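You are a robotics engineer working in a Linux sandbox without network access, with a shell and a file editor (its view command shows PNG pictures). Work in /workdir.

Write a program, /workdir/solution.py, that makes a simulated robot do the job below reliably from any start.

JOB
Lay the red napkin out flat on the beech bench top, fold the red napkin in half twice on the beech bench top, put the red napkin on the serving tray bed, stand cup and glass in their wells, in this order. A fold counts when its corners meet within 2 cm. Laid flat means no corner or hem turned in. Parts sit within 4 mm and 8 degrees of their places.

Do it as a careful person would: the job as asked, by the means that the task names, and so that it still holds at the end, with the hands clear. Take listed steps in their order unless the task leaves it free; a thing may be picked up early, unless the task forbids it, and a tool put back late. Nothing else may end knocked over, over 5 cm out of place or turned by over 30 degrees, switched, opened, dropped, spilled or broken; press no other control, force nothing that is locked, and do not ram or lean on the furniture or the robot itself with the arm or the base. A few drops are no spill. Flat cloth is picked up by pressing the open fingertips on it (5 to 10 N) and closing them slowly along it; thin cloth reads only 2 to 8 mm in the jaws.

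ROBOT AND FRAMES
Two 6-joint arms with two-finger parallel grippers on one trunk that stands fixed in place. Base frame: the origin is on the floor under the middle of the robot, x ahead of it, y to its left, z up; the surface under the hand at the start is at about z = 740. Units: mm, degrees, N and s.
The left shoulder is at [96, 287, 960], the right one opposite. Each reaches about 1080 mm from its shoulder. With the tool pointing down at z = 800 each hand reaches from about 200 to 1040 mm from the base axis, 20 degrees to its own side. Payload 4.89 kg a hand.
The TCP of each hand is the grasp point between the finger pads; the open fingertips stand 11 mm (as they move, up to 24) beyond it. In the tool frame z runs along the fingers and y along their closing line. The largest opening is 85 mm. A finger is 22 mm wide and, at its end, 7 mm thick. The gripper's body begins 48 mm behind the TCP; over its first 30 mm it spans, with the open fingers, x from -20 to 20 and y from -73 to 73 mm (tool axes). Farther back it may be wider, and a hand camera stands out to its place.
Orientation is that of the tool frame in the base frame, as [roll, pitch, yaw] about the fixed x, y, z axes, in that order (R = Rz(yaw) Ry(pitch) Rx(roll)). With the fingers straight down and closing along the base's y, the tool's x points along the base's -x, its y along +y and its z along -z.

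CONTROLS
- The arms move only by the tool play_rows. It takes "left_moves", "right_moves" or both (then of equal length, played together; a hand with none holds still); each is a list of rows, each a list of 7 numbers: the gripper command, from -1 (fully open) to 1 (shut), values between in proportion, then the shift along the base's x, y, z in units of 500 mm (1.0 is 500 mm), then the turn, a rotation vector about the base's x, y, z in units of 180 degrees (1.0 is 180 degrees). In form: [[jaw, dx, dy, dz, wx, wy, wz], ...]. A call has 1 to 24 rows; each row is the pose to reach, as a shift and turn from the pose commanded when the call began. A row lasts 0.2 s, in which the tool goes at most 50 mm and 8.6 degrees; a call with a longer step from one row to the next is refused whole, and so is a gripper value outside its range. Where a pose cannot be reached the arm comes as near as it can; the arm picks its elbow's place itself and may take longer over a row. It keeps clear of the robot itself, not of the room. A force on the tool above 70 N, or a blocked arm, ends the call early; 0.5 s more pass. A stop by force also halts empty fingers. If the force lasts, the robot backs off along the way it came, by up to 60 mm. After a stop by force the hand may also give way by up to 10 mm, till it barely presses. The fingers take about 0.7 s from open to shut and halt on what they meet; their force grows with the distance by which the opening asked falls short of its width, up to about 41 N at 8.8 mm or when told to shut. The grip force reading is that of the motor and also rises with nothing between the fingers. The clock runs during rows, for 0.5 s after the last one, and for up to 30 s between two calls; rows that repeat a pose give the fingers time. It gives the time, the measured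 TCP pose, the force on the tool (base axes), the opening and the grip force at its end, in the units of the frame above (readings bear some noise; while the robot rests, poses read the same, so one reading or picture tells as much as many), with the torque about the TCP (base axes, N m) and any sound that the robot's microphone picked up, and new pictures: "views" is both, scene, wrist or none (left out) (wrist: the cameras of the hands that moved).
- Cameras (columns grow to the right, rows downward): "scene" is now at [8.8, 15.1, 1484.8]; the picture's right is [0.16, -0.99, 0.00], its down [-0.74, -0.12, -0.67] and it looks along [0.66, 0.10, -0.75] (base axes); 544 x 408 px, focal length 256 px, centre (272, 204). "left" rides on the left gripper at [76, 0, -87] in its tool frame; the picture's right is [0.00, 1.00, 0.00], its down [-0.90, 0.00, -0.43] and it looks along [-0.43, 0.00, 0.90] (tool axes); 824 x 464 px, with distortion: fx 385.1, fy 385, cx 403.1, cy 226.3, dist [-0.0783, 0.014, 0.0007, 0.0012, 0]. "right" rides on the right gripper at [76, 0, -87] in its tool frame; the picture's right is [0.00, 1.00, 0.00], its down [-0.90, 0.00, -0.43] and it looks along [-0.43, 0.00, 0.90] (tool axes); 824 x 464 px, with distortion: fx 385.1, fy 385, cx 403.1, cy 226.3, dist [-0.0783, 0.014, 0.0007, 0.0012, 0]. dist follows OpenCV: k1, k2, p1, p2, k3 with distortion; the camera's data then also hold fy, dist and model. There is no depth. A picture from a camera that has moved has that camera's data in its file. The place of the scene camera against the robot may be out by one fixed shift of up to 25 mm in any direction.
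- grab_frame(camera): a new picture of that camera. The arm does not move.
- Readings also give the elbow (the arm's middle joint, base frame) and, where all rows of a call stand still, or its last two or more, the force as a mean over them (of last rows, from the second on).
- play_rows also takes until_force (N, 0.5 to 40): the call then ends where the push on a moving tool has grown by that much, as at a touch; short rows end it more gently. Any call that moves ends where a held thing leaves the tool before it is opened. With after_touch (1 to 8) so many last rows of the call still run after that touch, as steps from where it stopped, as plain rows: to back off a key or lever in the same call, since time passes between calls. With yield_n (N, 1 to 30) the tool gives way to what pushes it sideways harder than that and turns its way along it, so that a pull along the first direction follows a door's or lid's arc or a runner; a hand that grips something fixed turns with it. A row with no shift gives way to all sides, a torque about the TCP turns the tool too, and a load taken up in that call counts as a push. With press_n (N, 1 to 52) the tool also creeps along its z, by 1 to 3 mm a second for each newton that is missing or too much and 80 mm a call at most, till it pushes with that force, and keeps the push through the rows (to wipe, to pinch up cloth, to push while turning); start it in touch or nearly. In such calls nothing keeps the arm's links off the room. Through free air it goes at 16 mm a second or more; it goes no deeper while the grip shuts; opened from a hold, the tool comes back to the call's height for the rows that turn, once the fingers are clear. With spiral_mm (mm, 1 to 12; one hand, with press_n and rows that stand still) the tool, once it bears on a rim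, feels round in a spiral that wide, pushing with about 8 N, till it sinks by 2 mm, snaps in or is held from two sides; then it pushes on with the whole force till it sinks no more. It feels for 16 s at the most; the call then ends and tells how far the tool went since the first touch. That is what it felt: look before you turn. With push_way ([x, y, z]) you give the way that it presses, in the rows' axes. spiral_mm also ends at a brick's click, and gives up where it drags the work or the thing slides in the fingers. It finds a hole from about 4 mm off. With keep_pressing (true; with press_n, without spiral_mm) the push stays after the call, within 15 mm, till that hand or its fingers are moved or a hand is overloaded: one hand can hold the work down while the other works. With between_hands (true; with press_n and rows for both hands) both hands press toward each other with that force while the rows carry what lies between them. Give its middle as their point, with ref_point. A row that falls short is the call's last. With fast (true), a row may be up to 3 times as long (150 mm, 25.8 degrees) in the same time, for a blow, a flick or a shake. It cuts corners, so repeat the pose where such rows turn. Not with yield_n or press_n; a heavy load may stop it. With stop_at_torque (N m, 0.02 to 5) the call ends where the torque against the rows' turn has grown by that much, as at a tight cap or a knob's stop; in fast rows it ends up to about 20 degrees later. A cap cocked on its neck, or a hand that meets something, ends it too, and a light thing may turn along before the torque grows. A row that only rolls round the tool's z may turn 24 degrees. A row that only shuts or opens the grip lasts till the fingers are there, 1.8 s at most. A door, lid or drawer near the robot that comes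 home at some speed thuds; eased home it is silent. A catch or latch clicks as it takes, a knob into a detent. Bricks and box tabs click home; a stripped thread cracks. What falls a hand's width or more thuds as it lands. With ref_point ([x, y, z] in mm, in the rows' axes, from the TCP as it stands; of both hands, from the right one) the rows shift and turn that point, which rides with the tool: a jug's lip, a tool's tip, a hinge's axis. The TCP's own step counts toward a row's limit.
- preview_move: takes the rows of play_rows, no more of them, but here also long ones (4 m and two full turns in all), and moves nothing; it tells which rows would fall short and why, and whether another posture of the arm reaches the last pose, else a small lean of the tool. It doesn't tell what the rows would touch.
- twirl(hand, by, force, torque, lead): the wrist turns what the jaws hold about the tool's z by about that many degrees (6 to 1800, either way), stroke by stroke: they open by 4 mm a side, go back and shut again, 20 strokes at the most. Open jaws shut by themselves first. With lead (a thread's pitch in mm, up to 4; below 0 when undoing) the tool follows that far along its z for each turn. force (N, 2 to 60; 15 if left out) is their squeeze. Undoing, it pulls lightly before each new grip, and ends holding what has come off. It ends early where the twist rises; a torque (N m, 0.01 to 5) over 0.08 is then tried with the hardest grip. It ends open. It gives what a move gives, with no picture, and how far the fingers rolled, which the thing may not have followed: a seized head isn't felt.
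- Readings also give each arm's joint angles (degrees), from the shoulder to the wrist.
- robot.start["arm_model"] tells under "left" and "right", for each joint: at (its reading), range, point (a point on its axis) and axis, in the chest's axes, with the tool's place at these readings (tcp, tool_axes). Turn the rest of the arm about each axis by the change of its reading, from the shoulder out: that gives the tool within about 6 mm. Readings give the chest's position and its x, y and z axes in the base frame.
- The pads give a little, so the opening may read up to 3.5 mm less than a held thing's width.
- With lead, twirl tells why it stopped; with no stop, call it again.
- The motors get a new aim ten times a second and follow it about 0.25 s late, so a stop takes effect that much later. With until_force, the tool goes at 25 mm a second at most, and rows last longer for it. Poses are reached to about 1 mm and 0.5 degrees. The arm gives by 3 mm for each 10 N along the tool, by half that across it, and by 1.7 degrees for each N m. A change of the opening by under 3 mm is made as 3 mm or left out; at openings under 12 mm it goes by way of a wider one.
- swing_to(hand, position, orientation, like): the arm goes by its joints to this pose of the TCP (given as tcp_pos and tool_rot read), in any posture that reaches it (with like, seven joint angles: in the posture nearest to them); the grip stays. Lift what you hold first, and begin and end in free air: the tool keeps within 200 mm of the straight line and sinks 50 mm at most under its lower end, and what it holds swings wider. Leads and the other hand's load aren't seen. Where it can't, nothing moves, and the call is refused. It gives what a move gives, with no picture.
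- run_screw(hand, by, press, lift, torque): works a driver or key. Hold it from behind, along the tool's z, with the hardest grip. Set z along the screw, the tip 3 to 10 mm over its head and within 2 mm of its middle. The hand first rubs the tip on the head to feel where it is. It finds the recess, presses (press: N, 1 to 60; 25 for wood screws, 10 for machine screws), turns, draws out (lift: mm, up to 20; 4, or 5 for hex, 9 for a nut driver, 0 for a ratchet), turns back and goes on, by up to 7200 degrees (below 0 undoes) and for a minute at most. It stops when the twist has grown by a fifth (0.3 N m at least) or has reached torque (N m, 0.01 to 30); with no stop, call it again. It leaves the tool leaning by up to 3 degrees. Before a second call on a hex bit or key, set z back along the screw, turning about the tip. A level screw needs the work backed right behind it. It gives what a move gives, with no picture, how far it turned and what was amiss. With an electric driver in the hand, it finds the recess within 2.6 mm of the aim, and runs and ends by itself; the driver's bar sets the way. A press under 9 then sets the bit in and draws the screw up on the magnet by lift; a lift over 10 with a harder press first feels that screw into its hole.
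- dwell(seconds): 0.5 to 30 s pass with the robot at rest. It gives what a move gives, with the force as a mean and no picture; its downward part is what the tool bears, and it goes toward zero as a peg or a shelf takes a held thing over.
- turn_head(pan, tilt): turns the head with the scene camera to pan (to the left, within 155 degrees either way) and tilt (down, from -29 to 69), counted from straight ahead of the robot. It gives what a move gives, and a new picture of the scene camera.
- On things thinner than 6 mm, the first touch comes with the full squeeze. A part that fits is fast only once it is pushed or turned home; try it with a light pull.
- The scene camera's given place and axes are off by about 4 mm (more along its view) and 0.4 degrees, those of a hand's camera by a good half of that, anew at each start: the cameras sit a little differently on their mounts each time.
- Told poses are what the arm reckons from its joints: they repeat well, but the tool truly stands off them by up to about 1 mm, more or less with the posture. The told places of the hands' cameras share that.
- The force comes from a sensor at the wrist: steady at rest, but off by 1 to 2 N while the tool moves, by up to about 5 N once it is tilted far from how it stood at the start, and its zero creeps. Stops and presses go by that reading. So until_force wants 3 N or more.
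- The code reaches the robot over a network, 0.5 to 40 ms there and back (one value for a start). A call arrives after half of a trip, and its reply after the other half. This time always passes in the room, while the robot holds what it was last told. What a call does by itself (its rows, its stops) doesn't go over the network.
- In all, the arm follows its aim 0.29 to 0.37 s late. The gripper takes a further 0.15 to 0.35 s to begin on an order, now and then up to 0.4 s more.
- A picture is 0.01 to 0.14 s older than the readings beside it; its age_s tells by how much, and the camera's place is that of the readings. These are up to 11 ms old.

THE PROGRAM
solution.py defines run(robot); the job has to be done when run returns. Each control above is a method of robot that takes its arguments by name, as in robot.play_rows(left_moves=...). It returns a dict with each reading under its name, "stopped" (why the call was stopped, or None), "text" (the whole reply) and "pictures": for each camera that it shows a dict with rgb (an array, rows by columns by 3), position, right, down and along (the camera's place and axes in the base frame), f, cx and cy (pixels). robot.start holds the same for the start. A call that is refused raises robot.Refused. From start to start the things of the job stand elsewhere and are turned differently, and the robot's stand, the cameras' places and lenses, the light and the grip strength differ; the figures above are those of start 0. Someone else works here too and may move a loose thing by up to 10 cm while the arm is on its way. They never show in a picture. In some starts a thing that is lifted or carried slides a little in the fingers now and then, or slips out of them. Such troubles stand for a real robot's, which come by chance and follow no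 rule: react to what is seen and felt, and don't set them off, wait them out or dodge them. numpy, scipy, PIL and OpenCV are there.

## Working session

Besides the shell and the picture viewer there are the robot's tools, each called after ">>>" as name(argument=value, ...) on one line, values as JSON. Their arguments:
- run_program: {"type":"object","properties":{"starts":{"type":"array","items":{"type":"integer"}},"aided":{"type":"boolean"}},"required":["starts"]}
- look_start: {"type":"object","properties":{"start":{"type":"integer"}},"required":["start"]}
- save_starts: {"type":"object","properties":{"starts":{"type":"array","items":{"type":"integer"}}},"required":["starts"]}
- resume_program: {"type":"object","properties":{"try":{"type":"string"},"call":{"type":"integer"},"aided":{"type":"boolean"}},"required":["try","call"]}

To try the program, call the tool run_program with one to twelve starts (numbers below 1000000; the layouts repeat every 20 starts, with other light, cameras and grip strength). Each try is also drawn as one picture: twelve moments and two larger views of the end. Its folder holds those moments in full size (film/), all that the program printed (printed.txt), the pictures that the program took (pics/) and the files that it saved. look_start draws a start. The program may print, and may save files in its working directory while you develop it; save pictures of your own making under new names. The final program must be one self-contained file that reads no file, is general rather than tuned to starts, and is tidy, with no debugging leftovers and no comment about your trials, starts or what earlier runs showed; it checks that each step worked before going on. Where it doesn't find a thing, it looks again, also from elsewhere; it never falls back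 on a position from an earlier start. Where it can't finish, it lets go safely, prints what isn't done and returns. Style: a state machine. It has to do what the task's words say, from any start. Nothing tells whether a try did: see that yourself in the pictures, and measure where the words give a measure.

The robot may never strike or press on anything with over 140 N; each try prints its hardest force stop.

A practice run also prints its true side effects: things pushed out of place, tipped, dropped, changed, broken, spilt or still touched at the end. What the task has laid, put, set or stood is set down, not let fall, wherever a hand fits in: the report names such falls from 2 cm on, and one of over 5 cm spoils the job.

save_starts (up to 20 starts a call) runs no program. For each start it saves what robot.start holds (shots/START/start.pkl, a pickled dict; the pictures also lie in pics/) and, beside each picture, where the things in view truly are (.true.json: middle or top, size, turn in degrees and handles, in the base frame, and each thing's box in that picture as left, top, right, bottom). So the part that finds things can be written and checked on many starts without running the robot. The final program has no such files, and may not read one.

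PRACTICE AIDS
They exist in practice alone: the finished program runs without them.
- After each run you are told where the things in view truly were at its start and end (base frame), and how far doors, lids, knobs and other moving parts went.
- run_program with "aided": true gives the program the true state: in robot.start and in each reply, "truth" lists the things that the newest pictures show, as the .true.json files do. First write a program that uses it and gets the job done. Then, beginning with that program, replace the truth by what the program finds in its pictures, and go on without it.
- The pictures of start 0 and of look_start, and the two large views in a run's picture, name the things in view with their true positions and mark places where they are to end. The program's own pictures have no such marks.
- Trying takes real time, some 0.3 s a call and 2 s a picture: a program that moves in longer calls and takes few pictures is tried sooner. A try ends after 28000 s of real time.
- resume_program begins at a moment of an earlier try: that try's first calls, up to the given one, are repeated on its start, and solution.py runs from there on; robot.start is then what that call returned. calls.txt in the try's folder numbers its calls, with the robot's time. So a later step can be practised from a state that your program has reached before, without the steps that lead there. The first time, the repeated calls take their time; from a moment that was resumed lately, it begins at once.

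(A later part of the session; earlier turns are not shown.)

```bash
cd /workdir/runs; for s in 2003 2004 2005 2006 2007 2008 2010 2011 2012 2015 2016 2018; do echo $s $(grep -E '^quad share|^== (relay|open_heap|draw|smooth|square|first_fold)' 108_start$s/log.txt | awk '{ if ($1=="quad") printf "%s ", $3; else printf "%s@%d ", substr($2,1,6), $3}'); done; grep 'quad share' 108_start2004/log.txt 108_start2011/log.txt 108_start2010/log.txt | cut -c1-190
```

```text
2003 0.36 open_h@105 0.373 open_h@120 0.86 relay@162 0.993 smooth@205 1.007 square@249 1.008 square@266 1.021 first_@285
2004 0.363 open_h@83 0.362 open_h@101 0.857 relay@141 0.981 smooth@180 0.986 square@225 0.995 first_@242
2005 0.362 open_h@75 0.832 relay@121 0.987 smooth@160 0.996 square@206 1.01 first_@223
2006 0.37 open_h@96 0.741 relay@140 0.986 smooth@184 0.994 square@226 0.998 relay@243 0.971 smooth@285 0.988 square@326 0.993 first_@344
2007 0.359 open_h@72 0.834 relay@119 0.988 smooth@160 0.989 square@200 0.994 first_@217
2008 0.361 open_h@93 0.694 relay@132 0.822 relay@171 0.977 smooth@211 0.993 square@250 1.007 first_@268
2010 0.375 open_h@107 draw_o@107 0.445 open_h@143 0.672 relay@177 0.856 relay@217 0.96 relay@259 0.899 relay@297 0.94 relay@337 0.967 smooth@379 0.99 relay@423
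2011 0.358 open_h@98 0.754 relay@139 0.967 relay@178 0.93 relay@214 0.977 smooth@250 0.996 square@292 0.974 relay@309 0.972 smooth@347 0.977 relay@389 0.962 smooth@426
2012 0.375 open_h@130 0.374 open_h@145 0.843 relay@186 0.991 smooth@225 1.001 square@266 0.986 square@283 first_@283
2015 0.374 open_h@105 0.833 relay@147 0.994 smooth@185 1.005 square@229 1.022 first_@247
2016 0.359 open_h@81 0.358 open_h@98 0.832 relay@138 0.993 smooth@185 0.998 square@228 1.013 first_@245
2018 0.383 open_h@92 0.876 relay@135 0.999 smooth@176 1.013 relay@218 1.017 smooth@253 1.024 square@294 1.019 first_@310 0.49 open_h@438
108_start2004/log.txt:quad share 0.363 sides [278.7 250.4 243.1  83.4] diag [284.7 311.2] blunt [ 3.8 16.1  1.2  2.2] dents [ 13.9 -10.7   5.7   1.1] corners [[976.0, -37.0], [697.0, -32.0],
108_start2004/log.txt:quad share 0.362 sides [238.1 239.7  82.5 273.9] diag [304.  280.5] blunt [7.4 0.8 2.6 2.4] dents [-8.2  4.8  1.9  4.6] corners [[642.0, 137.0], [456.0, -12.0], [639.0,
108_start2004/log.txt:quad share 0.857 sides [339.3 349.6 274.9 341.8] diag [480.9 440.6] blunt [1.  5.3 2.9 2.7] dents [12.3  1.8 -0.7 12.8] corners [[891.0, 211.0], [553.0, 184.0], [590.0,
108_start2004/log.txt:quad share 0.981 sides [348.7 351.6 353.9 337.8] diag [498.8 485.3] blunt [5.7 3.7 2.5 3.1] dents [14.6  6.1 -3.1 14.6] corners [[792.0, 182.0], [444.0, 179.0], [441.0,
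108_start2004/log.txt:quad share 0.986 sides [350.9 357.4 341.1 357.1] diag [487.2 507.3] blunt [5.1 1.8 4.6 8. ] dents [ 5.7 -3.2 17.3 16.6] corners [[442.0, 178.0], [440.0, -172.0], [797.0
108_start2004/log.txt:quad share 0.995 sides [356.5 354.6 360.8 354.5] diag [499.4 509.1] blunt [6.4 6.4 2.9 6.1] dents [16.1  5.3  1.7 15.5] corners [[792.0, 189.0], [435.0, 183.0], [446.0,
108_start2011/log.txt:quad share 0.358 sides [274.1 231.4 242.7  83.6] diag [283.7 302.6] blunt [2.4 8.4 1.1 2. ] dents [  3.3 -10.6   5.6   2. ] corners [[841.0, -235.0], [568.0, -212.0], [
108_start2011/log.txt:quad share 0.754 sides [327.5 319.4 275.9 285.3] diag [426.7 425.2] blunt [11.   2.   1.3  1.6] dents [ 8.1  1.4 -0.1 11.8] corners [[802.0, 19.0], [474.0, 14.0], [520.
108_start2011/log.txt:quad share 0.967 sides [361.6 350.1 348.5 345.9] diag [498.8 495.4] blunt [5.5 6.7 3.3 1.8] dents [13.  23.   0.4  9.6] corners [[671.0, 49.0], [310.0, 44.0], [321.0, -
108_start2011/log.txt:quad share 0.93 sides [325.9 350.9 347.7 352.5] diag [507.3 465.4] blunt [14.1  5.2  3.4  2.1] dents [51.7 -3.8  1.6 17.8] corners [[799.0, 38.0], [474.0, 24.0], [446.0
108_start2011/log.txt:quad share 0.977 sides [342.9 346.1 337.2 354.7] diag [491.9 484.5] blunt [8.5 4.  0.5 2.7] dents [14.7  3.4  1.4  8.4] corners [[669.0, 46.0], [326.0, 29.0], [337.0, -
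108_start2011/log.txt:quad share 0.996 sides [355.8 352.6 355.3 355.3] diag [508.7 494.5] blunt [10.4  3.9  3.   3.7] dents [16.4  6.6  1.5 10.1] corners [[673.0, 47.0], [318.0, 33.0], [321.
108_start2011/log.txt:quad share 0.974 sides [355.5 351.8 357.7 355.1] diag [493.7 510.4] blunt [9.4 7.1 2.7 5.8] dents [17.3  9.   3.3 15.2] corners [[668.0, 40.0], [313.0, 37.0], [325.0, -
108_start2011/log.txt:quad share 0.972 sides [351.8 343.3 351.  356.5] diag [493.5 498.1] blunt [ 3.9  1.5  4.4 11.3] dents [ 3.7  3.1 14.4 16.5] corners [[442.0, 37.0], [444.0, -314.0], [78
108_start2011/log.txt:quad share 0.977 sides [354.3 354.  350.7 361. ] diag [500.6 503.6] blunt [ 4.9  2.4  4.9 14.4] dents [ 4.8  2.8 18.8 18.8] corners [[441.0, 38.0], [443.0, -316.0], [79
108_start2011/log.txt:quad share 0.962 sides [353.9 337.2 352.7 350.7] diag [495.5 490.6] blunt [6.6 0.5 3.  9.6] dents [ 7.   3.1 10.  17. ] corners [[328.0, 36.0], [332.0, -318.0], [669.0,
108_start2010/log.txt:quad share 0.375 sides [284.2 263.2 249.   82. ] diag [290.6 317.7] blunt [ 2.5 17.5  0.8  1.1] dents [ 18.5 -10.8   6.8   1.8] corners [[1015.0, -212.0], [731.0, -201.
108_start2010/log.txt:quad share 0.445 sides [338.7  83.6 404.2  52.8] diag [388.  364.1] blunt [4.3 1.1 1.9 2.4] dents [  0.6   2.7 -21.2   5.1] corners [[650.0, 54.0], [564.0, -274.0], [62
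108_start2010/log.txt:quad share 0.672 sides [361.1 352.   96.6 408.2] diag [476.1 365. ] blunt [16.5  3.9  4.4  1. ] dents [ 3.6 -1.3  2.2  5. ] corners [[881.0, 41.0], [577.0, -153.0], [79
108_start2010/log.txt:quad share 0.856 sides [345.4 302.9 323.5 342.8] diag [435.1 491.5] blunt [4.6 5.3 4.2 2.5] dents [-1.9 46.   4.8  4.3] corners [[502.0, 7.0], [495.0, -338.0], [797.0, 
108_start2010/log.txt:quad share 0.96 sides [343.8 341.2 337.1 342.1] diag [474.7 489.8] blunt [0.7 2.2 0.5 8. ] dents [ 1.4  2.4 13.   7. ] corners [[543.0, 19.0], [522.0, -324.0], [863.0, 
108_start2010/log.txt:quad share 0.899 sides [327.7 310.1 286.4 342.4] diag [430.4 463.3] blunt [3.5 0.7 1.3 8.9] dents [-7.  -8.  16.4  8.2] corners [[503.0, -18.0], [520.0, -346.0], [827.0
108_start2010/log.txt:quad share 0.94 sides [356.1 352.3 285.1 352.4] diag [446.6 501.7] blunt [2.6 4.1 0.7 3.8] dents [ 4.2 -0.4 10.1 12.6] corners [[577.0, -48.0], [500.0, -396.0], [853.0,
108_start2010/log.txt:quad share 0.967 sides [349.8 304.4 335.5 347.2] diag [500.2 442.7] blunt [2.5 7.5 3.2 0.3] dents [-9.6  8.2 12.3  2.3] corners [[527.0, 33.0], [573.0, -313.0], [877.0,
108_start2010/log.txt:quad share 0.99 sides [356.9 310.7 336.9 349.5] diag [505.  450.2] blunt [3.5 9.2 1.2 0.6] dents [-7.3 10.7  8.3  2.1] corners [[525.0, 35.0], [561.0, -320.0], [872.0, 
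```

>>> run_program(starts=[3000,3001,3002,3003,3004,3005,3006,3007,3008,3009,3010,3011], aided=false)

```text
start 3000: the program ran to its end; ended at 525 s after 255 calls; force stops 0; side effects: none; picture: runs/109_start3000/film.png
truly, at the start (base frame, mm): red napkin middle [870.0, -134.0, 747.0], its own corners [[835.0, -13.0, 741.0], [916.0, -180.0, 755.0], [885.0, -89.0, 754.0], [999.0, -137.0, 749.0]], 36% lying open; beech bench top top [880.0, 300.0, 740.0], turned 90.0 degrees; serving tray bed top [738.0, 444.0, 746.0], turned -144.0 degrees; serving tray middle [763.0, 410.0, 747.0], turned -144.0 degrees; orange demitasse cup middle [549.0, -103.0, 767.0], turned -110.0 degrees; small water glass middle [605.0, -230.0, 778.0], turned -15.0 degrees; almond cookie box middle [585.0, -370.0, 759.0], turned -3.0 degrees; sugar cube box middle [708.0, -420.0, 755.0], turned -87.0 degrees; ground coffee pack middle [585.0, -465.0, 760.0], turned 2.0 degrees
truly, at the end (base frame, mm): red napkin middle [738.0, 437.0, 755.0], its own corners [[718.0, 316.0, 747.0], [711.0, 340.0, 750.0], [713.0, 329.0, 747.0], [711.0, 329.0, 747.0]], 23% lying open; beech bench top top [880.0, 300.0, 740.0], turned 90.0 degrees; serving tray bed top [738.0, 444.0, 746.0], turned -144.0 degrees; serving tray middle [763.0, 410.0, 747.0], turned -144.0 degrees; orange demitasse cup middle [875.0, 359.0, 773.0], turned -67.0 degrees; small water glass middle [784.0, 281.0, 784.0], turned 31.0 degrees; ground coffee pack middle [585.0, -465.0, 760.0], turned 2.0 degrees; almond cookie box middle [585.0, -370.0, 759.0], turned -3.0 degrees; brown carton left bottom flap middle [568.0, -615.0, 748.0], turned to 0.0 degrees (shut 90.0, open 0.0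); brown carton front bottom flap middle [564.0, -645.0, 742.0], turned to 0.0 degrees (shut 90.0, open 0.0); brown carton left wall middle [650.0, -615.0, 748.0], turned to 2.0 degrees (shut 90.0, open 0.0); sugar cube box middle [708.0, -420.0, 755.0], turned -87.0 degrees; brown carton middle [650.0, -645.0, 742.0], turned -90.0 degrees
truly, parts that move: brown carton left wall turns from 90 (shut) to 0 (open) degrees: 2 at the start, 2 to 2 on the way, 2 at the end; brown carton left bottom flap turns from 90 (shut) to 0 (open) degrees: 0 at the start, 0 to 0 on the way, 0 at the end; brown carton left top flap turns from 90 (shut) to 0 (open) degrees: 0 at the start, 0 to 0 on the way, 0 at the end; brown carton front bottom flap turns from 90 (shut) to 0 (open) degrees: 0 at the start, 0 to 0 on the way, 0 at the end
0 s: survey
4 s: prepare
46 s: clear_workplace
81 s: clear_workplace
117 s: clear_workplace
117 s: look_at_napkin
117 s: inspect
122 s: open_heap
137 s: inspect
139 s: open_heap
174 s: inspect
180 s: relay
208 s: inspect
216 s: smooth_corners
251 s: inspect
256 s: square_up
268 s: inspect
273 s: first_fold
300 s: check_first_fold
318 s: check_first_fold
323 s: take_corner
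336 s: second_fold
377 s: check_second_fold
384 s: serve_napkin
429 s: check_served
433 s: serve_vessel
463 s: serve_vessel
serve_vessel: the glass has moved
471 s: recover
474 s: survey
479 s: prepare
479 s: serve_vessel
serve_vessel: the glass is not where it was
485 s: recover
486 s: survey
490 s: prepare
490 s: serve_vessel
521 s: serve_vessel
Done.

start 3001: the program ran to its end; ended at 760 s after 335 calls; force stops 0; side effects: none; picture: runs/109_start3001/film.png
truly, at the start (base frame, mm): red napkin middle [682.0, -238.0, 748.0], its own corners [[634.0, -107.0, 741.0], [734.0, -292.0, 759.0], [697.0, -192.0, 753.0], [811.0, -241.0, 749.0]], 36% lying open; beech bench top top [680.0, 200.0, 740.0], turned 90.0 degrees; serving tray bed top [554.0, 264.0, 746.0], turned 27.0 degrees; serving tray middle [535.0, 301.0, 747.0], turned 27.0 degrees; orange demitasse cup middle [423.0, -233.0, 767.0], turned 20.0 degrees; small water glass middle [412.0, -319.0, 778.0], turned -101.0 degrees; shipping label middle [625.0, -525.0, 815.0], turned -90.0 degrees; label feeder middle [655.0, -525.0, 777.0], turned -90.0 degrees; sugar cube box middle [508.0, -520.0, 755.0], turned -87.0 degrees; almond cookie box middle [385.0, -470.0, 759.0], turned -3.0 degrees; ground coffee pack middle [385.0, -565.0, 760.0], turned 2.0 degrees
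truly, at the end (base frame, mm): red napkin middle [520.0, -38.0, 744.0], its own corners [[555.0, -152.0, 743.0], [554.0, -149.0, 744.0], [560.0, -156.0, 743.0], [549.0, -151.0, 741.0]], 26% lying open; beech bench top top [680.0, 200.0, 740.0], turned 90.0 degrees; serving tray bed top [554.0, 264.0, 746.0], turned 27.0 degrees; serving tray middle [535.0, 301.0, 747.0], turned 27.0 degrees; orange demitasse cup middle [405.0, 522.0, 767.0], turned 80.0 degrees; small water glass middle [615.0, 563.0, 778.0], turned -46.0 degrees; almond cookie box middle [385.0, -470.0, 759.0], turned -3.0 degrees; shipping label middle [625.0, -525.0, 815.0], turned -90.0 degrees; ground coffee pack middle [385.0, -565.0, 760.0], turned 2.0 degrees; sugar cube box middle [508.0, -520.0, 755.0], turned -87.0 degrees; label feeder middle [655.0, -525.0, 777.0], turned -90.0 degrees; brown carton left wall middle [450.0, -715.0, 748.0], turned to 2.0 degrees (shut 90.0, open 0.0); brown carton left bottom flap middle [368.0, -715.0, 748.0], turned to 0.0 degrees (shut 90.0, open 0.0); brown carton left top flap middle [533.0, -715.0, 748.0], turned to 0.0 degrees (shut 90.0, open 0.0); brown carton middle [450.0, -745.0, 742.0], turned -90.0 degrees; brown carton front bottom flap middle [364.0, -745.0, 742.0], turned to 0.0 degrees (shut 90.0, open 0.0)
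truly, parts that move: brown carton left wall turns from 90 (shut) to 0 (open) degrees: 2 at the start, 2 to 2 on the way, 2 at the end; brown carton left top flap turns from 90 (shut) to 0 (open) degrees: 0 at the start, 0 to 0 on the way, 0 at the end; brown carton front top flap turns from 90 (shut) to 0 (open) degrees: 0 at the start, 0 to 0 on the way, 0 at the end; brown carton left bottom flap turns from 90 (shut) to 0 (open) degrees: 0 at the start, 0 to 0 on the way, 0 at the end; brown carton front bottom flap turns from 90 (shut) to 0 (open) degrees: 0 at the start, 0 to 0 on the way, 0 at the end
0 s: survey
4 s: prepare
46 s: clear_workplace
85 s: clear_workplace
121 s: clear_workplace
121 s: look_at_napkin
121 s: inspect
126 s: open_heap
159 s: inspect
165 s: relay
194 s: inspect
199 s: smooth_corners
235 s: inspect
240 s: square_up
252 s: inspect
258 s: first_fold
286 s: check_first_fold
305 s: check_first_fold
312 s: take_corner
329 s: second_fold
second_fold: the fingers closed on nothing
339 s: second_fold
380 s: check_second_fold
check_second_fold: the corners do not meet
384 s: inspect
386 s: open_heap
386 s: draw_out
423 s: inspect
427 s: open_heap
open_heap: the left hand has no cloth
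448 s: recover
455 s: survey
462 s: prepare
462 s: clear_workplace
462 s: look_at_napkin
462 s: inspect
465 s: open_heap
497 s: inspect
501 s: open_heap
530 s: inspect
536 s: open_heap
567 s: inspect
572 s: relay
600 s: inspect
609 s: smooth_corners
645 s: inspect
650 s: first_fold
677 s: check_first_fold
696 s: check_first_fold
702 s: take_corner
715 s: second_fold
Not done: put the napkin on the tray; stand the cup in its well; stand the glass in its well

start 3002: the program ran to its end; ended at 654 s after 304 calls; force stops 0; side effects: none; picture: runs/109_start3002/film.png
truly, at the start (base frame, mm): red napkin middle [814.0, -119.0, 747.0], its own corners [[817.0, 12.0, 741.0], [846.0, -202.0, 758.0], [851.0, -59.0, 759.0], [936.0, -163.0, 749.0]], 36% lying open; beech bench top top [830.0, 300.0, 740.0], turned 90.0 degrees; serving tray bed top [612.0, 644.0, 746.0], turned -169.0 degrees; serving tray middle [621.0, 603.0, 747.0], turned -169.0 degrees; orange demitasse cup middle [564.0, -126.0, 767.0], turned -101.0 degrees; small water glass middle [570.0, -237.0, 778.0], turned -16.0 degrees; almond cookie box middle [535.0, -370.0, 759.0], turned -3.0 degrees; sugar cube box middle [658.0, -420.0, 755.0], turned -87.0 degrees; shipping label middle [775.0, -425.0, 815.0], turned -90.0 degrees; ground coffee pack middle [535.0, -465.0, 760.0], turned 2.0 degrees; label feeder middle [805.0, -425.0, 777.0], turned -90.0 degrees
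truly, at the end (base frame, mm): red napkin middle [607.0, 645.0, 754.0], its own corners [[538.0, 542.0, 747.0], [541.0, 551.0, 749.0], [539.0, 547.0, 747.0], [535.0, 550.0, 747.0]], 22% lying open; beech bench top top [830.0, 300.0, 740.0], turned 90.0 degrees; serving tray bed top [612.0, 644.0, 746.0], turned -169.0 degrees; serving tray middle [621.0, 603.0, 747.0], turned -169.0 degrees; orange demitasse cup middle [698.0, 508.0, 773.0], turned -73.0 degrees; small water glass middle [588.0, 477.0, 784.0], turned 8.0 degrees; ground coffee pack middle [535.0, -465.0, 760.0], turned 2.0 degrees; almond cookie box middle [535.0, -370.0, 759.0], turned -3.0 degrees; brown carton left bottom flap middle [518.0, -615.0, 748.0], turned to 0.0 degrees (shut 90.0, open 0.0); brown carton front bottom flap middle [514.0, -645.0, 742.0], turned to 0.0 degrees (shut 90.0, open 0.0); brown carton left wall middle [600.0, -615.0, 748.0], turned to 2.0 degrees (shut 90.0, open 0.0); sugar cube box middle [658.0, -420.0, 755.0], turned -87.0 degrees; brown carton middle [600.0, -645.0, 742.0], turned -90.0 degrees; shipping label middle [775.0, -425.0, 815.0], turned -90.0 degrees; brown carton left top flap middle [682.0, -615.0, 748.0], turned to 0.0 degrees (shut 90.0, open 0.0)
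truly, parts that move: brown carton left wall turns from 90 (shut) to 0 (open) degrees: 2 at the start, 2 to 2 on the way, 2 at the end; brown carton left bottom flap turns from 90 (shut) to 0 (open) degrees: 0 at the start, 0 to 0 on the way, 0 at the end; brown carton left top flap turns from 90 (shut) to 0 (open) degrees: 0 at the start, 0 to 0 on the way, 0 at the end; brown carton front bottom flap turns from 90 (shut) to 0 (open) degrees: 0 at the start, 0 to 0 on the way, 0 at the end; brown carton front top flap turns from 90 (shut) to 0 (open) degrees: 0 at the start, 0 to 0 on the way, 0 at the end
0 s: survey
4 s: prepare
45 s: clear_workplace
83 s: clear_workplace
118 s: clear_workplace
118 s: look_at_napkin
118 s: inspect
126 s: open_heap
140 s: inspect
144 s: open_heap
178 s: inspect
184 s: relay
213 s: inspect
226 s: smooth_corners
260 s: inspect
266 s: square_up
278 s: inspect
282 s: relay
311 s: inspect
320 s: smooth_corners
354 s: inspect
359 s: relay
389 s: inspect
398 s: smooth_corners
435 s: inspect
440 s: first_fold
468 s: check_first_fold
486 s: check_first_fold
492 s: take_corner
504 s: second_fold
546 s: check_second_fold
550 s: serve_napkin
594 s: check_served
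598 s: serve_vessel
622 s: serve_vessel
649 s: serve_vessel
Done.

start 3003: the program ran to its end; ended at 535 s after 264 calls; force stops 0; side effects: none; picture: runs/109_start3003/film.png
truly, at the start (base frame, mm): red napkin middle [781.0, -219.0, 747.0], its own corners [[744.0, -96.0, 741.0], [825.0, -270.0, 756.0], [796.0, -175.0, 753.0], [909.0, -223.0, 749.0]], 36% lying open; beech bench top top [780.0, 250.0, 740.0], turned 90.0 degrees; serving tray bed top [683.0, 289.0, 746.0], turned 36.0 degrees; serving tray middle [659.0, 323.0, 747.0], turned 36.0 degrees; orange demitasse cup middle [471.0, -141.0, 767.0], turned -118.0 degrees; small water glass middle [535.0, -236.0, 778.0], turned -12.0 degrees; shipping label middle [725.0, -475.0, 815.0], turned -90.0 degrees; almond cookie box middle [485.0, -420.0, 759.0], turned -3.0 degrees; sugar cube box middle [608.0, -470.0, 755.0], turned -87.0 degrees; label feeder middle [755.0, -475.0, 777.0], turned -90.0 degrees
truly, at the end (base frame, mm): red napkin middle [692.0, 284.0, 752.0], its own corners [[662.0, 159.0, 747.0], [669.0, 179.0, 749.0], [671.0, 169.0, 747.0], [670.0, 170.0, 747.0]], 25% lying open; beech bench top top [780.0, 250.0, 740.0], turned 90.0 degrees; serving tray bed top [683.0, 289.0, 746.0], turned 36.0 degrees; serving tray middle [659.0, 323.0, 747.0], turned 36.0 degrees; orange demitasse cup middle [540.0, 393.0, 773.0], turned -71.0 degrees; small water glass middle [636.0, 452.0, 784.0], turned 39.0 degrees; ground coffee pack middle [485.0, -515.0, 760.0], turned 2.0 degrees; almond cookie box middle [485.0, -420.0, 759.0], turned -3.0 degrees; sugar cube box middle [608.0, -470.0, 755.0], turned -87.0 degrees; brown carton left bottom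 flap middle [468.0, -665.0, 748.0], turned to 0.0 degrees (shut 90.0, open 0.0); shipping label middle [725.0, -475.0, 815.0], turned -90.0 degrees; brown carton left wall middle [550.0, -665.0, 748.0], turned to 2.0 degrees (shut 90.0, open 0.0); brown carton front bottom flap middle [464.0, -695.0, 742.0], turned to 0.0 degrees (shut 90.0, open 0.0); brown carton middle [550.0, -695.0, 742.0], turned -90.0 degrees; brown carton left top flap middle [632.0, -665.0, 748.0], turned to 0.0 degrees (shut 90.0, open 0.0); label feeder middle [755.0, -475.0, 777.0], turned -90.0 degrees
truly, parts that move: brown carton left wall turns from 90 (shut) to 0 (open) degrees: 2 at the start, 2 to 2 on the way, 2 at the end; brown carton left bottom flap turns from 90 (shut) to 0 (open) degrees: 0 at the start, 0 to 0 on the way, 0 at the end; brown carton left top flap turns from 90 (shut) to 0 (open) degrees: 0 at the start, 0 to 0 on the way, 0 at the end; brown carton front bottom flap turns from 90 (shut) to 0 (open) degrees: 0 at the start, 0 to 0 on the way, 0 at the end; brown carton front top flap turns from 90 (shut) to 0 (open) degrees: 0 at the start, 0 to 0 on the way, 0 at the end
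0 s: survey
4 s: prepare
46 s: clear_workplace
clear_workplace: the cup has moved
56 s: recover
58 s: survey
64 s: prepare
64 s: clear_workplace
clear_workplace: the cup is not where it was
68 s: recover
69 s: survey
74 s: prepare
74 s: clear_workplace
103 s: clear_workplace
139 s: clear_workplace
139 s: look_at_napkin
139 s: inspect
144 s: open_heap
157 s: inspect
160 s: open_heap
192 s: inspect
198 s: relay
228 s: inspect
238 s: smooth_corners
279 s: inspect
285 s: square_up
297 s: inspect
302 s: first_fold
329 s: check_first_fold
349 s: check_first_fold
354 s: take_corner
368 s: second_fold
411 s: check_second_fold
417 s: serve_napkin
430 s: check_second_fold
436 s: serve_napkin
478 s: check_served
481 s: serve_vessel
506 s: serve_vessel
530 s: serve_vessel
Done.

start 3004: the program ran to its end; ended at 488 s after 231 calls; force stops 0; side effects: none; picture: runs/109_start3004/film.png
truly, at the start (base frame, mm): red napkin middle [834.0, -132.0, 747.0], its own corners [[769.0, -12.0, 741.0], [893.0, -176.0, 755.0], [840.0, -86.0, 752.0], [960.0, -114.0, 749.0]], 36% lying open; beech bench top top [830.0, 300.0, 740.0], turned 90.0 degrees; serving tray bed top [685.0, 521.0, 746.0], turned 163.0 degrees; serving tray middle [673.0, 481.0, 747.0], turned 163.0 degrees; orange demitasse cup middle [550.0, -47.0, 767.0], turned 2.0 degrees; small water glass middle [626.0, -195.0, 778.0], turned 71.0 degrees; almond cookie box middle [535.0, -370.0, 759.0], turned -3.0 degrees; sugar cube box middle [658.0, -420.0, 755.0], turned -87.0 degrees; ground coffee pack middle [535.0, -465.0, 760.0], turned 2.0 degrees; shipping label middle [775.0, -425.0, 815.0], turned -90.0 degrees
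truly, at the end (base frame, mm): red napkin middle [683.0, 524.0, 753.0], its own corners [[575.0, 471.0, 747.0], [586.0, 478.0, 749.0], [572.0, 479.0, 747.0], [570.0, 484.0, 747.0]], 23% lying open; beech bench top top [830.0, 300.0, 740.0], turned 90.0 degrees; serving tray bed top [685.0, 521.0, 746.0], turned 163.0 degrees; serving tray middle [673.0, 481.0, 747.0], turned 163.0 degrees; orange demitasse cup middle [686.0, 345.0, 773.0], turned 40.0 degrees; small water glass middle [582.0, 385.0, 784.0], turned 93.0 degrees; ground coffee pack middle [535.0, -465.0, 760.0], turned 2.0 degrees; almond cookie box middle [535.0, -370.0, 759.0], turned -3.0 degrees; brown carton left bottom flap middle [518.0, -615.0, 748.0], turned to 0.0 degrees (shut 90.0, open 0.0); brown carton front bottom flap middle [514.0, -645.0, 742.0], turned to 0.0 degrees (shut 90.0, open 0.0); brown carton left wall middle [600.0, -615.0, 748.0], turned to 2.0 degrees (shut 90.0, open 0.0); sugar cube box middle [658.0, -420.0, 755.0], turned -87.0 degrees; brown carton middle [600.0, -645.0, 742.0], turned -90.0 degrees; shipping label middle [775.0, -425.0, 815.0], turned -90.0 degrees; brown carton left top flap middle [682.0, -615.0, 748.0], turned to 0.0 degrees (shut 90.0, open 0.0)
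truly, parts that move: brown carton left wall turns from 90 (shut) to 0 (open) degrees: 2 at the start, 2 to 2 on the way, 2 at the end; brown carton left top flap turns from 90 (shut) to 0 (open) degrees: 0 at the start, 0 to 0 on the way, 0 at the end; brown carton left bottom flap turns from 90 (shut) to 0 (open) degrees: 0 at the start, 0 to 0 on the way, 0 at the end; brown carton front top flap turns from 90 (shut) to 0 (open) degrees: 0 at the start, 0 to 0 on the way, 0 at the end; brown carton front bottom flap turns from 90 (shut) to 0 (open) degrees: 0 at the start, 0 to 0 on the way, 0 at the end
0 s: survey
4 s: prepare
45 s: clear_workplace
79 s: clear_workplace
114 s: clear_workplace
114 s: look_at_napkin
114 s: inspect
118 s: open_heap
134 s: inspect
136 s: open_heap
167 s: inspect
174 s: relay
203 s: inspect
212 s: smooth_corners
250 s: inspect
255 s: square_up
266 s: inspect
271 s: first_fold
297 s: check_first_fold
315 s: check_first_fold
320 s: take_corner
333 s: second_fold
374 s: check_second_fold
380 s: serve_napkin
425 s: check_served
428 s: serve_vessel
456 s: serve_vessel
484 s: serve_vessel
Done.

start 3005: the program ran to its end; ended at 485 s after 227 calls; force stops 0; side effects: none; picture: runs/109_start3005/film.png
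truly, at the start (base frame, mm): red napkin middle [772.0, -211.0, 748.0], its own corners [[718.0, -84.0, 741.0], [820.0, -265.0, 754.0], [783.0, -164.0, 754.0], [899.0, -204.0, 749.0]], 36% lying open; beech bench top top [780.0, 250.0, 740.0], turned 90.0 degrees; serving tray bed top [693.0, 411.0, 746.0], turned 174.0 degrees; serving tray middle [689.0, 369.0, 747.0], turned 174.0 degrees; orange demitasse cup middle [476.0, -78.0, 767.0], turned -5.0 degrees; small water glass middle [536.0, -266.0, 778.0], turned 125.0 degrees; almond cookie box middle [485.0, -420.0, 759.0], turned -3.0 degrees; shipping label middle [725.0, -475.0, 815.0], turned -90.0 degrees; sugar cube box middle [608.0, -470.0, 755.0], turned -87.0 degrees; label feeder middle [755.0, -475.0, 777.0], turned -90.0 degrees
truly, at the end (base frame, mm): red napkin middle [690.0, 414.0, 753.0], its own corners [[585.0, 351.0, 752.0], [596.0, 360.0, 749.0], [587.0, 351.0, 747.0], [586.0, 354.0, 747.0]], 24% lying open; beech bench top top [780.0, 250.0, 740.0], turned 90.0 degrees; serving tray bed top [693.0, 411.0, 746.0], turned 174.0 degrees; serving tray middle [689.0, 369.0, 747.0], turned 174.0 degrees; orange demitasse cup middle [726.0, 242.0, 773.0], turned 29.0 degrees; small water glass middle [620.0, 258.0, 784.0], turned 168.0 degrees; ground coffee pack middle [485.0, -515.0, 760.0], turned 2.0 degrees; almond cookie box middle [485.0, -420.0, 759.0], turned -3.0 degrees; sugar cube box middle [608.0, -470.0, 755.0], turned -87.0 degrees; brown carton left bottom flap middle [468.0, -665.0, 748.0], turned to 0.0 degrees (shut 90.0, open 0.0); shipping label middle [725.0, -475.0, 815.0], turned -90.0 degrees; brown carton left wall middle [550.0, -665.0, 748.0], turned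 to 2.0 degrees (shut 90.0, open 0.0); brown carton front bottom flap middle [464.0, -695.0, 742.0], turned to 0.0 degrees (shut 90.0, open 0.0); brown carton middle [550.0, -695.0, 742.0], turned -90.0 degrees; brown carton left top flap middle [632.0, -665.0, 748.0], turned to 0.0 degrees (shut 90.0, open 0.0); label feeder middle [755.0, -475.0, 777.0], turned -90.0 degrees
truly, parts that move: brown carton left wall turns from 90 (shut) to 0 (open) degrees: 2 at the start, 2 to 2 on the way, 2 at the end; brown carton left bottom flap turns from 90 (shut) to 0 (open) degrees: 0 at the start, 0 to 0 on the way, 0 at the end; brown carton left top flap turns from 90 (shut) to 0 (open) degrees: 0 at the start, 0 to 0 on the way, 0 at the end; brown carton front bottom flap turns from 90 (shut) to 0 (open) degrees: 0 at the start, 0 to 0 on the way, 0 at the end
0 s: survey
4 s: prepare
46 s: clear_workplace
74 s: clear_workplace
115 s: clear_workplace
115 s: look_at_napkin
115 s: inspect
120 s: open_heap
158 s: inspect
164 s: relay
192 s: inspect
201 s: smooth_corners
235 s: inspect
241 s: square_up
252 s: inspect
257 s: first_fold
289 s: check_first_fold
307 s: check_first_fold
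312 s: take_corner
325 s: second_fold
366 s: check_second_fold
372 s: serve_napkin
418 s: check_served
421 s: serve_vessel
451 s: serve_vessel
480 s: serve_vessel
Done.

start 3006: the program ran to its end; ended at 176 s after 166 calls; force stops 0; side effects: none; picture: runs/109_start3006/film.png
truly, at the start (base frame, mm): red napkin middle [762.0, -305.0, 748.0], its own corners [[691.0, -174.0, 741.0], [813.0, -366.0, 756.0], [773.0, -257.0, 753.0], [891.0, -296.0, 749.0]], 37% lying open; beech bench top top [780.0, 150.0, 740.0], turned 90.0 degrees; serving tray bed top [743.0, 348.0, 746.0], turned 81.0 degrees; serving tray middle [701.0, 354.0, 747.0], turned 81.0 degrees; orange demitasse cup middle [489.0, -224.0, 767.0], turned -25.0 degrees; small water glass middle [579.0, -336.0, 778.0], turned -83.0 degrees
truly, at the end (base frame, mm): red napkin middle [762.0, -305.0, 748.0], its own corners [[691.0, -174.0, 741.0], [813.0, -366.0, 756.0], [773.0, -257.0, 753.0], [891.0, -296.0, 749.0]], 37% lying open; beech bench top top [780.0, 150.0, 740.0], turned 90.0 degrees; serving tray bed top [743.0, 348.0, 746.0], turned 81.0 degrees; serving tray middle [701.0, 354.0, 747.0], turned 81.0 degrees; orange demitasse cup middle [489.0, -224.0, 767.0], turned -25.0 degrees; small water glass middle [579.0, -336.0, 778.0], turned -83.0 degrees; almond cookie box middle [485.0, -520.0, 759.0], turned -3.0 degrees; ground coffee pack middle [485.0, -615.0, 760.0], turned 2.0 degrees; sugar cube box middle [608.0, -570.0, 755.0], turned -87.0 degrees; shipping label middle [725.0, -575.0, 815.0], turned -90.0 degrees; brown carton left bottom flap middle [468.0, -765.0, 748.0], turned to 0.0 degrees (shut 90.0, open 0.0)
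truly, parts that move: brown carton left bottom flap turns from 90 (shut) to 0 (open) degrees: 0 at the start, 0 to 0 on the way, 0 at the end
0 s: survey
4 s: prepare
prepare: the tray is not where it was
11 s: recover
12 s: survey
17 s: prepare
prepare: the tray is not where it was
22 s: recover
23 s: survey
28 s: prepare
prepare: the tray is not where it was
34 s: recover
35 s: survey
40 s: prepare
prepare: the tray is not where it was
46 s: recover
47 s: survey
52 s: prepare
prepare: the tray is not where it was
57 s: recover
58 s: survey
63 s: prepare
prepare: the tray is not where it was
68 s: recover
70 s: survey
74 s: prepare
prepare: the tray is not where it was
80 s: recover
81 s: survey
86 s: prepare
prepare: the tray is not where it was
91 s: recover
92 s: survey
97 s: prepare
prepare: the tray is not where it was
102 s: recover
104 s: survey
108 s: prepare
prepare: the tray is not where it was
114 s: recover
115 s: survey
120 s: prepare
prepare: the tray is not where it was
125 s: recover
126 s: survey
131 s: prepare
prepare: the tray is not where it was
137 s: recover
138 s: survey
143 s: prepare
prepare: the tray is not where it was
148 s: recover
149 s: survey
154 s: prepare
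prepare: the tray is not where it was
159 s: recover
161 s: survey
166 s: prepare
prepare: the tray is not where it was
Not done: fold the napkin twice; put the napkin on the tray; stand the cup in its well; stand the glass in its well

start 3007: the program ran to its end; ended at 476 s after 223 calls; force stops 0; side effects: none; picture: runs/109_start3007/film.png
truly, at the start (base frame, mm): red napkin middle [707.0, -158.0, 747.0], its own corners [[662.0, -32.0, 741.0], [749.0, -212.0, 755.0], [719.0, -112.0, 753.0], [834.0, -154.0, 749.0]], 36% lying open; beech bench top top [730.0, 300.0, 740.0], turned 90.0 degrees; serving tray bed top [534.0, 625.0, 746.0], turned -159.0 degrees; serving tray middle [549.0, 585.0, 747.0], turned -159.0 degrees; orange demitasse cup middle [480.0, -55.0, 767.0], turned 96.0 degrees; small water glass middle [496.0, -167.0, 778.0], turned -69.0 degrees; almond cookie box middle [435.0, -370.0, 759.0], turned -3.0 degrees; shipping label middle [675.0, -425.0, 815.0], turned -90.0 degrees; sugar cube box middle [558.0, -420.0, 755.0], turned -87.0 degrees; label feeder middle [705.0, -425.0, 777.0], turned -90.0 degrees
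truly, at the end (base frame, mm): red napkin middle [530.0, 625.0, 752.0], its own corners [[475.0, 512.0, 747.0], [474.0, 533.0, 749.0], [471.0, 524.0, 748.0], [469.0, 523.0, 747.0]], 23% lying open; beech bench top top [730.0, 300.0, 740.0], turned 90.0 degrees; serving tray bed top [534.0, 625.0, 746.0], turned -159.0 degrees; serving tray middle [549.0, 585.0, 747.0], turned -159.0 degrees; orange demitasse cup middle [650.0, 488.0, 773.0], turned 124.0 degrees; small water glass middle [536.0, 455.0, 784.0], turned -22.0 degrees; ground coffee pack middle [435.0, -465.0, 760.0], turned 2.0 degrees; almond cookie box middle [435.0, -370.0, 759.0], turned -3.0 degrees; sugar cube box middle [558.0, -420.0, 755.0], turned -87.0 degrees; brown carton left bottom flap middle [418.0, -615.0, 748.0], turned to 0.0 degrees (shut 90.0, open 0.0); shipping label middle [675.0, -425.0, 815.0], turned -90.0 degrees; brown carton left wall middle [500.0, -615.0, 748.0], turned to 2.0 degrees (shut 90.0, open 0.0); brown carton front bottom flap middle [414.0, -645.0, 742.0], turned to 0.0 degrees (shut 90.0, open 0.0); brown carton middle [500.0, -645.0, 742.0], turned -90.0 degrees; brown carton left top flap middle [582.0, -615.0, 748.0], turned to 0.0 degrees (shut 90.0, open 0.0); brown carton front top flap middle [586.0, -645.0, 742.0], turned to 0.0 degrees (shut 90.0, open 0.0)
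truly, parts that move: brown carton left wall turns from 90 (shut) to 0 (open) degrees: 2 at the start, 2 to 2 on the way, 2 at the end; brown carton left top flap turns from 90 (shut) to 0 (open) degrees: 0 at the start, 0 to 0 on the way, 0 at the end; brown carton left bottom flap turns from 90 (shut) to 0 (open) degrees: 0 at the start, 0 to 0 on the way, 0 at the end; brown carton front bottom flap turns from 90 (shut) to 0 (open) degrees: 0 at the start, 0 to 0 on the way, 0 at the end; brown carton front top flap turns from 90 (shut) to 0 (open) degrees: 0 at the start, 0 to 0 on the way, 0 at the end
0 s: survey
4 s: prepare
46 s: clear_workplace
76 s: clear_workplace
112 s: clear_workplace
112 s: look_at_napkin
112 s: inspect
115 s: open_heap
148 s: inspect
153 s: relay
182 s: inspect
192 s: smooth_corners
229 s: inspect
234 s: square_up
247 s: inspect
252 s: first_fold
280 s: check_first_fold
298 s: check_first_fold
303 s: take_corner
316 s: second_fold
358 s: check_second_fold
364 s: serve_napkin
411 s: check_served
414 s: serve_vessel
441 s: serve_vessel
471 s: serve_vessel
Done.

start 3008: the program ran to its end; ended at 735 s after 358 calls; force stops 0; side effects: none; picture: runs/109_start3008/film.png
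truly, at the start (base frame, mm): red napkin middle [713.0, -343.0, 748.0], its own corners [[655.0, -230.0, 741.0], [759.0, -379.0, 755.0], [719.0, -296.0, 759.0], [836.0, -321.0, 747.0]], 37% lying open; beech bench top top [680.0, 100.0, 740.0], turned 90.0 degrees; serving tray bed top [631.0, 135.0, 746.0], turned 56.0 degrees; serving tray middle [596.0, 158.0, 747.0], turned 56.0 degrees; orange demitasse cup middle [439.0, -247.0, 767.0], turned -109.0 degrees; small water glass middle [407.0, -362.0, 778.0], turned -47.0 degrees; shipping label middle [625.0, -625.0, 815.0], turned -90.0 degrees; almond cookie box middle [385.0, -570.0, 759.0], turned -3.0 degrees; sugar cube box middle [508.0, -620.0, 755.0], turned -87.0 degrees; label feeder middle [655.0, -625.0, 777.0], turned -90.0 degrees; ground coffee pack middle [385.0, -665.0, 760.0], turned 2.0 degrees
truly, at the end (base frame, mm): red napkin middle [636.0, 135.0, 755.0], its own corners [[661.0, 19.0, 749.0], [664.0, 25.0, 749.0], [663.0, 25.0, 752.0], [655.0, 20.0, 754.0]], 22% lying open; beech bench top top [680.0, 100.0, 740.0], turned 90.0 degrees; serving tray bed top [631.0, 135.0, 746.0], turned 56.0 degrees; serving tray middle [596.0, 158.0, 747.0], turned 56.0 degrees; orange demitasse cup middle [466.0, 186.0, 773.0], turned -85.0 degrees; small water glass middle [530.0, 272.0, 784.0], turned 0.0 degrees; almond cookie box middle [385.0, -570.0, 759.0], turned -3.0 degrees; shipping label middle [625.0, -625.0, 815.0], turned -90.0 degrees; sugar cube box middle [508.0, -620.0, 755.0], turned -87.0 degrees; ground coffee pack middle [385.0, -665.0, 760.0], turned 2.0 degrees; label feeder middle [655.0, -625.0, 777.0], turned -90.0 degrees
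truly, parts that move: brown carton left wall turns from 90 (shut) to 0 (open) degrees: 2 at the start, 2 to 2 on the way, 2 at the end; brown carton left top flap turns from 90 (shut) to 0 (open) degrees: 0 at the start, 0 to 0 on the way, 0 at the end; brown carton left bottom flap turns from 90 (shut) to 0 (open) degrees: 0 at the start, 0 to 0 on the way, 0 at the end; brown carton front bottom flap turns from 90 (shut) to 0 (open) degrees: 0 at the start, 0 to 0 on the way, 0 at the end
0 s: survey
4 s: prepare
48 s: clear_workplace
79 s: clear_workplace
97 s: clear_workplace
130 s: clear_workplace
130 s: look_at_napkin
130 s: inspect
136 s: open_heap
168 s: inspect
175 s: relay
206 s: inspect
212 s: smooth_corners
250 s: inspect
255 s: square_up
267 s: inspect
273 s: square_up
285 s: inspect
292 s: square_up
304 s: inspect
310 s: relay
339 s: inspect
348 s: smooth_corners
384 s: inspect
388 s: relay
418 s: inspect
425 s: smooth_corners
462 s: inspect
467 s: first_fold
501 s: check_first_fold
520 s: check_first_fold
527 s: take_corner
544 s: second_fold
581 s: check_second_fold
586 s: serve_napkin
603 s: check_second_fold
605 s: serve_napkin
645 s: check_served
652 s: serve_vessel
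serve_vessel: the cup has moved
661 s: recover
663 s: survey
669 s: prepare
669 s: serve_vessel
serve_vessel: the cup is not where it was
674 s: recover
676 s: survey
680 s: prepare
680 s: serve_vessel
706 s: serve_vessel
Done.

start 3009: the program ran to its end; ended at 527 s after 260 calls; force stops 0; side effects: none; picture: runs/109_start3009/film.png
truly, at the start (base frame, mm): red napkin middle [718.0, -240.0, 748.0], its own corners [[676.0, -117.0, 741.0], [771.0, -291.0, 758.0], [730.0, -193.0, 755.0], [845.0, -234.0, 749.0]], 36% lying open; beech bench top top [730.0, 200.0, 740.0], turned 90.0 degrees; serving tray bed top [629.0, 534.0, 746.0], turned 112.0 degrees; serving tray middle [590.0, 518.0, 747.0], turned 112.0 degrees; orange demitasse cup middle [486.0, -177.0, 767.0], turned 161.0 degrees; small water glass middle [481.0, -285.0, 778.0], turned 95.0 degrees; almond cookie box middle [435.0, -470.0, 759.0], turned -3.0 degrees; shipping label middle [675.0, -525.0, 815.0], turned -90.0 degrees; sugar cube box middle [558.0, -520.0, 755.0], turned -87.0 degrees; label feeder middle [705.0, -525.0, 777.0], turned -90.0 degrees
truly, at the end (base frame, mm): red napkin middle [630.0, 531.0, 752.0], its own corners [[583.0, 416.0, 748.0], [576.0, 439.0, 749.0], [575.0, 428.0, 748.0], [575.0, 424.0, 747.0]], 23% lying open; beech bench top top [730.0, 200.0, 740.0], turned 90.0 degrees; serving tray bed top [629.0, 534.0, 746.0], turned 112.0 degrees; serving tray middle [590.0, 518.0, 747.0], turned 112.0 degrees; orange demitasse cup middle [514.0, 420.0, 773.0], turned -171.0 degrees; small water glass middle [459.0, 527.0, 784.0], turned 127.0 degrees; almond cookie box middle [435.0, -470.0, 759.0], turned -3.0 degrees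; ground coffee pack middle [435.0, -565.0, 760.0], turned 2.0 degrees; sugar cube box middle [558.0, -520.0, 755.0], turned -87.0 degrees; shipping label middle [675.0, -525.0, 815.0], turned -90.0 degrees; brown carton left bottom flap middle [418.0, -715.0, 748.0], turned to 0.0 degrees (shut 90.0, open 0.0); label feeder middle [705.0, -525.0, 777.0], turned -90.0 degrees; brown carton left wall middle [500.0, -715.0, 748.0], turned to 2.0 degrees (shut 90.0, open 0.0); brown carton front bottom flap middle [414.0, -745.0, 742.0], turned to 0.0 degrees (shut 90.0, open 0.0); brown carton left top flap middle [582.0, -715.0, 748.0], turned to 0.0 degrees (shut 90.0, open 0.0); brown carton middle [500.0, -745.0, 742.0], turned -90.0 degrees
truly, parts that move: brown carton left top flap turns from 90 (shut) to 0 (open) degrees: 0 at the start, 0 to 0 on the way, 0 at the end; brown carton front top flap turns from 90 (shut) to 0 (open) degrees: 0 at the start, 0 to 0 on the way, 0 at the end; brown carton left bottom flap turns from 90 (shut) to 0 (open) degrees: 0 at the start, 0 to 0 on the way, 0 at the end; brown carton front bottom flap turns from 90 (shut) to 0 (open) degrees: 0 at the start, 0 to 0 on the way, 0 at the end; brown carton left wall turns from 90 (shut) to 0 (open) degrees: 2 at the start, 2 to 2 on the way, 2 at the end
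0 s: survey
4 s: prepare
46 s: clear_workplace
77 s: clear_workplace
109 s: clear_workplace
109 s: look_at_napkin
109 s: inspect
112 s: open_heap
150 s: inspect
155 s: relay
184 s: inspect
194 s: smooth_corners
235 s: inspect
241 s: square_up
253 s: inspect
259 s: first_fold
286 s: check_first_fold
305 s: check_first_fold
310 s: take_corner
324 s: second_fold
362 s: check_second_fold
368 s: serve_napkin
381 s: check_second_fold
383 s: serve_napkin
424 s: check_served
428 s: serve_vessel
serve_vessel: the cup has moved
436 s: recover
439 s: survey
444 s: prepare
444 s: serve_vessel
serve_vessel: the cup is not where it was
451 s: recover
452 s: survey
457 s: prepare
457 s: serve_vessel
497 s: serve_vessel
523 s: serve_vessel
Done.

start 3010: the program ran to its end; ended at 552 s after 257 calls; force stops 0; side effects: none; picture: runs/109_start3010/film.png
truly, at the start (base frame, mm): red napkin middle [870.0, -309.0, 747.0], its own corners [[797.0, -185.0, 741.0], [936.0, -364.0, 757.0], [876.0, -260.0, 753.0], [997.0, -290.0, 749.0]], 37% lying open; beech bench top top [880.0, 150.0, 740.0], turned 90.0 degrees; serving tray bed top [784.0, 189.0, 746.0], turned -11.0 degrees; serving tray middle [793.0, 230.0, 747.0], turned -11.0 degrees; orange demitasse cup middle [680.0, -225.0, 767.0], turned 159.0 degrees; small water glass middle [581.0, -387.0, 778.0], turned 156.0 degrees; almond cookie box middle [585.0, -520.0, 759.0], turned -3.0 degrees
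truly, at the end (base frame, mm): red napkin middle [783.0, 185.0, 752.0], its own corners [[676.0, 121.0, 747.0], [690.0, 138.0, 749.0], [678.0, 133.0, 747.0], [673.0, 136.0, 747.0]], 24% lying open; beech bench top top [880.0, 150.0, 740.0], turned 90.0 degrees; serving tray bed top [785.0, 189.0, 746.0], turned -11.0 degrees; serving tray middle [793.0, 230.0, 747.0], turned -11.0 degrees; orange demitasse cup middle [768.0, 356.0, 773.0], turned -179.0 degrees; small water glass middle [872.0, 334.0, 784.0], turned -172.0 degrees; almond cookie box middle [585.0, -520.0, 759.0], turned -3.0 degrees; ground coffee pack middle [585.0, -615.0, 760.0], turned 2.0 degrees; sugar cube box middle [708.0, -570.0, 755.0], turned -87.0 degrees
truly, parts that move: brown carton left bottom flap turns from 90 (shut) to 0 (open) degrees: 0 at the start, 0 to 0 on the way, 0 at the end; brown carton left wall turns from 90 (shut) to 0 (open) degrees: 2 at the start, 2 to 2 on the way, 2 at the end; brown carton front bottom flap turns from 90 (shut) to 0 (open) degrees: 0 at the start, 0 to 0 on the way, 0 at the end; brown carton left top flap turns from 90 (shut) to 0 (open) degrees: 0 at the start, 0 to 0 on the way, 0 at the end
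0 s: survey
4 s: prepare
47 s: clear_workplace
66 s: clear_workplace
95 s: clear_workplace
114 s: clear_workplace
142 s: clear_workplace
142 s: look_at_napkin
142 s: inspect
146 s: open_heap
160 s: inspect
162 s: open_heap
open_heap: the fingers closed on nothing
182 s: look_at_napkin
182 s: inspect
188 s: open_heap
221 s: inspect
227 s: relay
255 s: inspect
265 s: smooth_corners
302 s: inspect
308 s: square_up
320 s: inspect
326 s: first_fold
357 s: check_first_fold
376 s: check_first_fold
382 s: take_corner
395 s: second_fold
436 s: check_second_fold
443 s: serve_napkin
490 s: check_served
493 s: serve_vessel
516 s: serve_vessel
546 s: serve_vessel
Done.

start 3011: the program ran to its end; ended at 618 s after 278 calls; force stops 0; side effects: none; picture: runs/109_start3011/film.png
truly, at the start (base frame, mm): red napkin middle [688.0, -309.0, 747.0], its own corners [[644.0, -189.0, 741.0], [734.0, -354.0, 754.0], [702.0, -263.0, 754.0], [816.0, -305.0, 748.0]], 36% lying open; beech bench top top [680.0, 150.0, 740.0], turned 90.0 degrees; serving tray bed top [597.0, 230.0, 746.0], turned 78.0 degrees; serving tray middle [556.0, 239.0, 747.0], turned 78.0 degrees; orange demitasse cup middle [347.0, -203.0, 767.0], turned -171.0 degrees; small water glass middle [443.0, -357.0, 778.0], turned 168.0 degrees; shipping label middle [625.0, -575.0, 815.0], turned -90.0 degrees; label feeder middle [655.0, -575.0, 777.0], turned -90.0 degrees; sugar cube box middle [508.0, -570.0, 755.0], turned -87.0 degrees; almond cookie box middle [385.0, -520.0, 759.0], turned -3.0 degrees
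truly, at the end (base frame, mm): red napkin middle [601.0, 233.0, 754.0], its own corners [[496.0, 174.0, 748.0], [503.0, 173.0, 748.0], [492.0, 171.0, 753.0], [504.0, 184.0, 764.0]], 23% lying open; beech bench top top [680.0, 150.0, 740.0], turned 90.0 degrees; serving tray bed top [598.0, 230.0, 746.0], turned 78.0 degrees; serving tray middle [556.0, 239.0, 747.0], turned 78.0 degrees; orange demitasse cup middle [436.0, 213.0, 773.0], turned -128.0 degrees; small water glass middle [455.0, 320.0, 784.0], turned -140.0 degrees; almond cookie box middle [385.0, -520.0, 759.0], turned -3.0 degrees; shipping label middle [625.0, -575.0, 815.0], turned -90.0 degrees; sugar cube box middle [508.0, -570.0, 755.0], turned -87.0 degrees; ground coffee pack middle [385.0, -615.0, 760.0], turned 2.0 degrees; label feeder middle [655.0, -575.0, 777.0], turned -90.0 degrees; brown carton left wall middle [450.0, -765.0, 748.0], turned to 2.0 degrees (shut 90.0, open 0.0); brown carton left bottom flap middle [368.0, -765.0, 748.0], turned to 0.0 degrees (shut 90.0, open 0.0)
truly, parts that move: brown carton left wall turns from 90 (shut) to 0 (open) degrees: 2 at the start, 2 to 2 on the way, 2 at the end; brown carton left top flap turns from 90 (shut) to 0 (open) degrees: 0 at the start, 0 to 0 on the way, 0 at the end; brown carton left bottom flap turns from 90 (shut) to 0 (open) degrees: 0 at the start, 0 to 0 on the way, 0 at the end
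0 s: survey
5 s: prepare
49 s: clear_workplace
78 s: clear_workplace
97 s: clear_workplace
133 s: clear_workplace
133 s: look_at_napkin
133 s: inspect
139 s: open_heap
177 s: inspect
183 s: relay
213 s: inspect
218 s: smooth_corners
256 s: inspect
262 s: square_up
274 s: inspect
280 s: relay
324 s: inspect
334 s: smooth_corners
370 s: inspect
376 s: first_fold
405 s: check_first_fold
425 s: check_first_fold
432 s: take_corner
451 s: second_fold
488 s: check_second_fold
493 s: serve_napkin
515 s: check_second_fold
517 s: serve_napkin
561 s: check_served
565 s: serve_vessel
590 s: serve_vessel
613 s: serve_vessel
Done.
```

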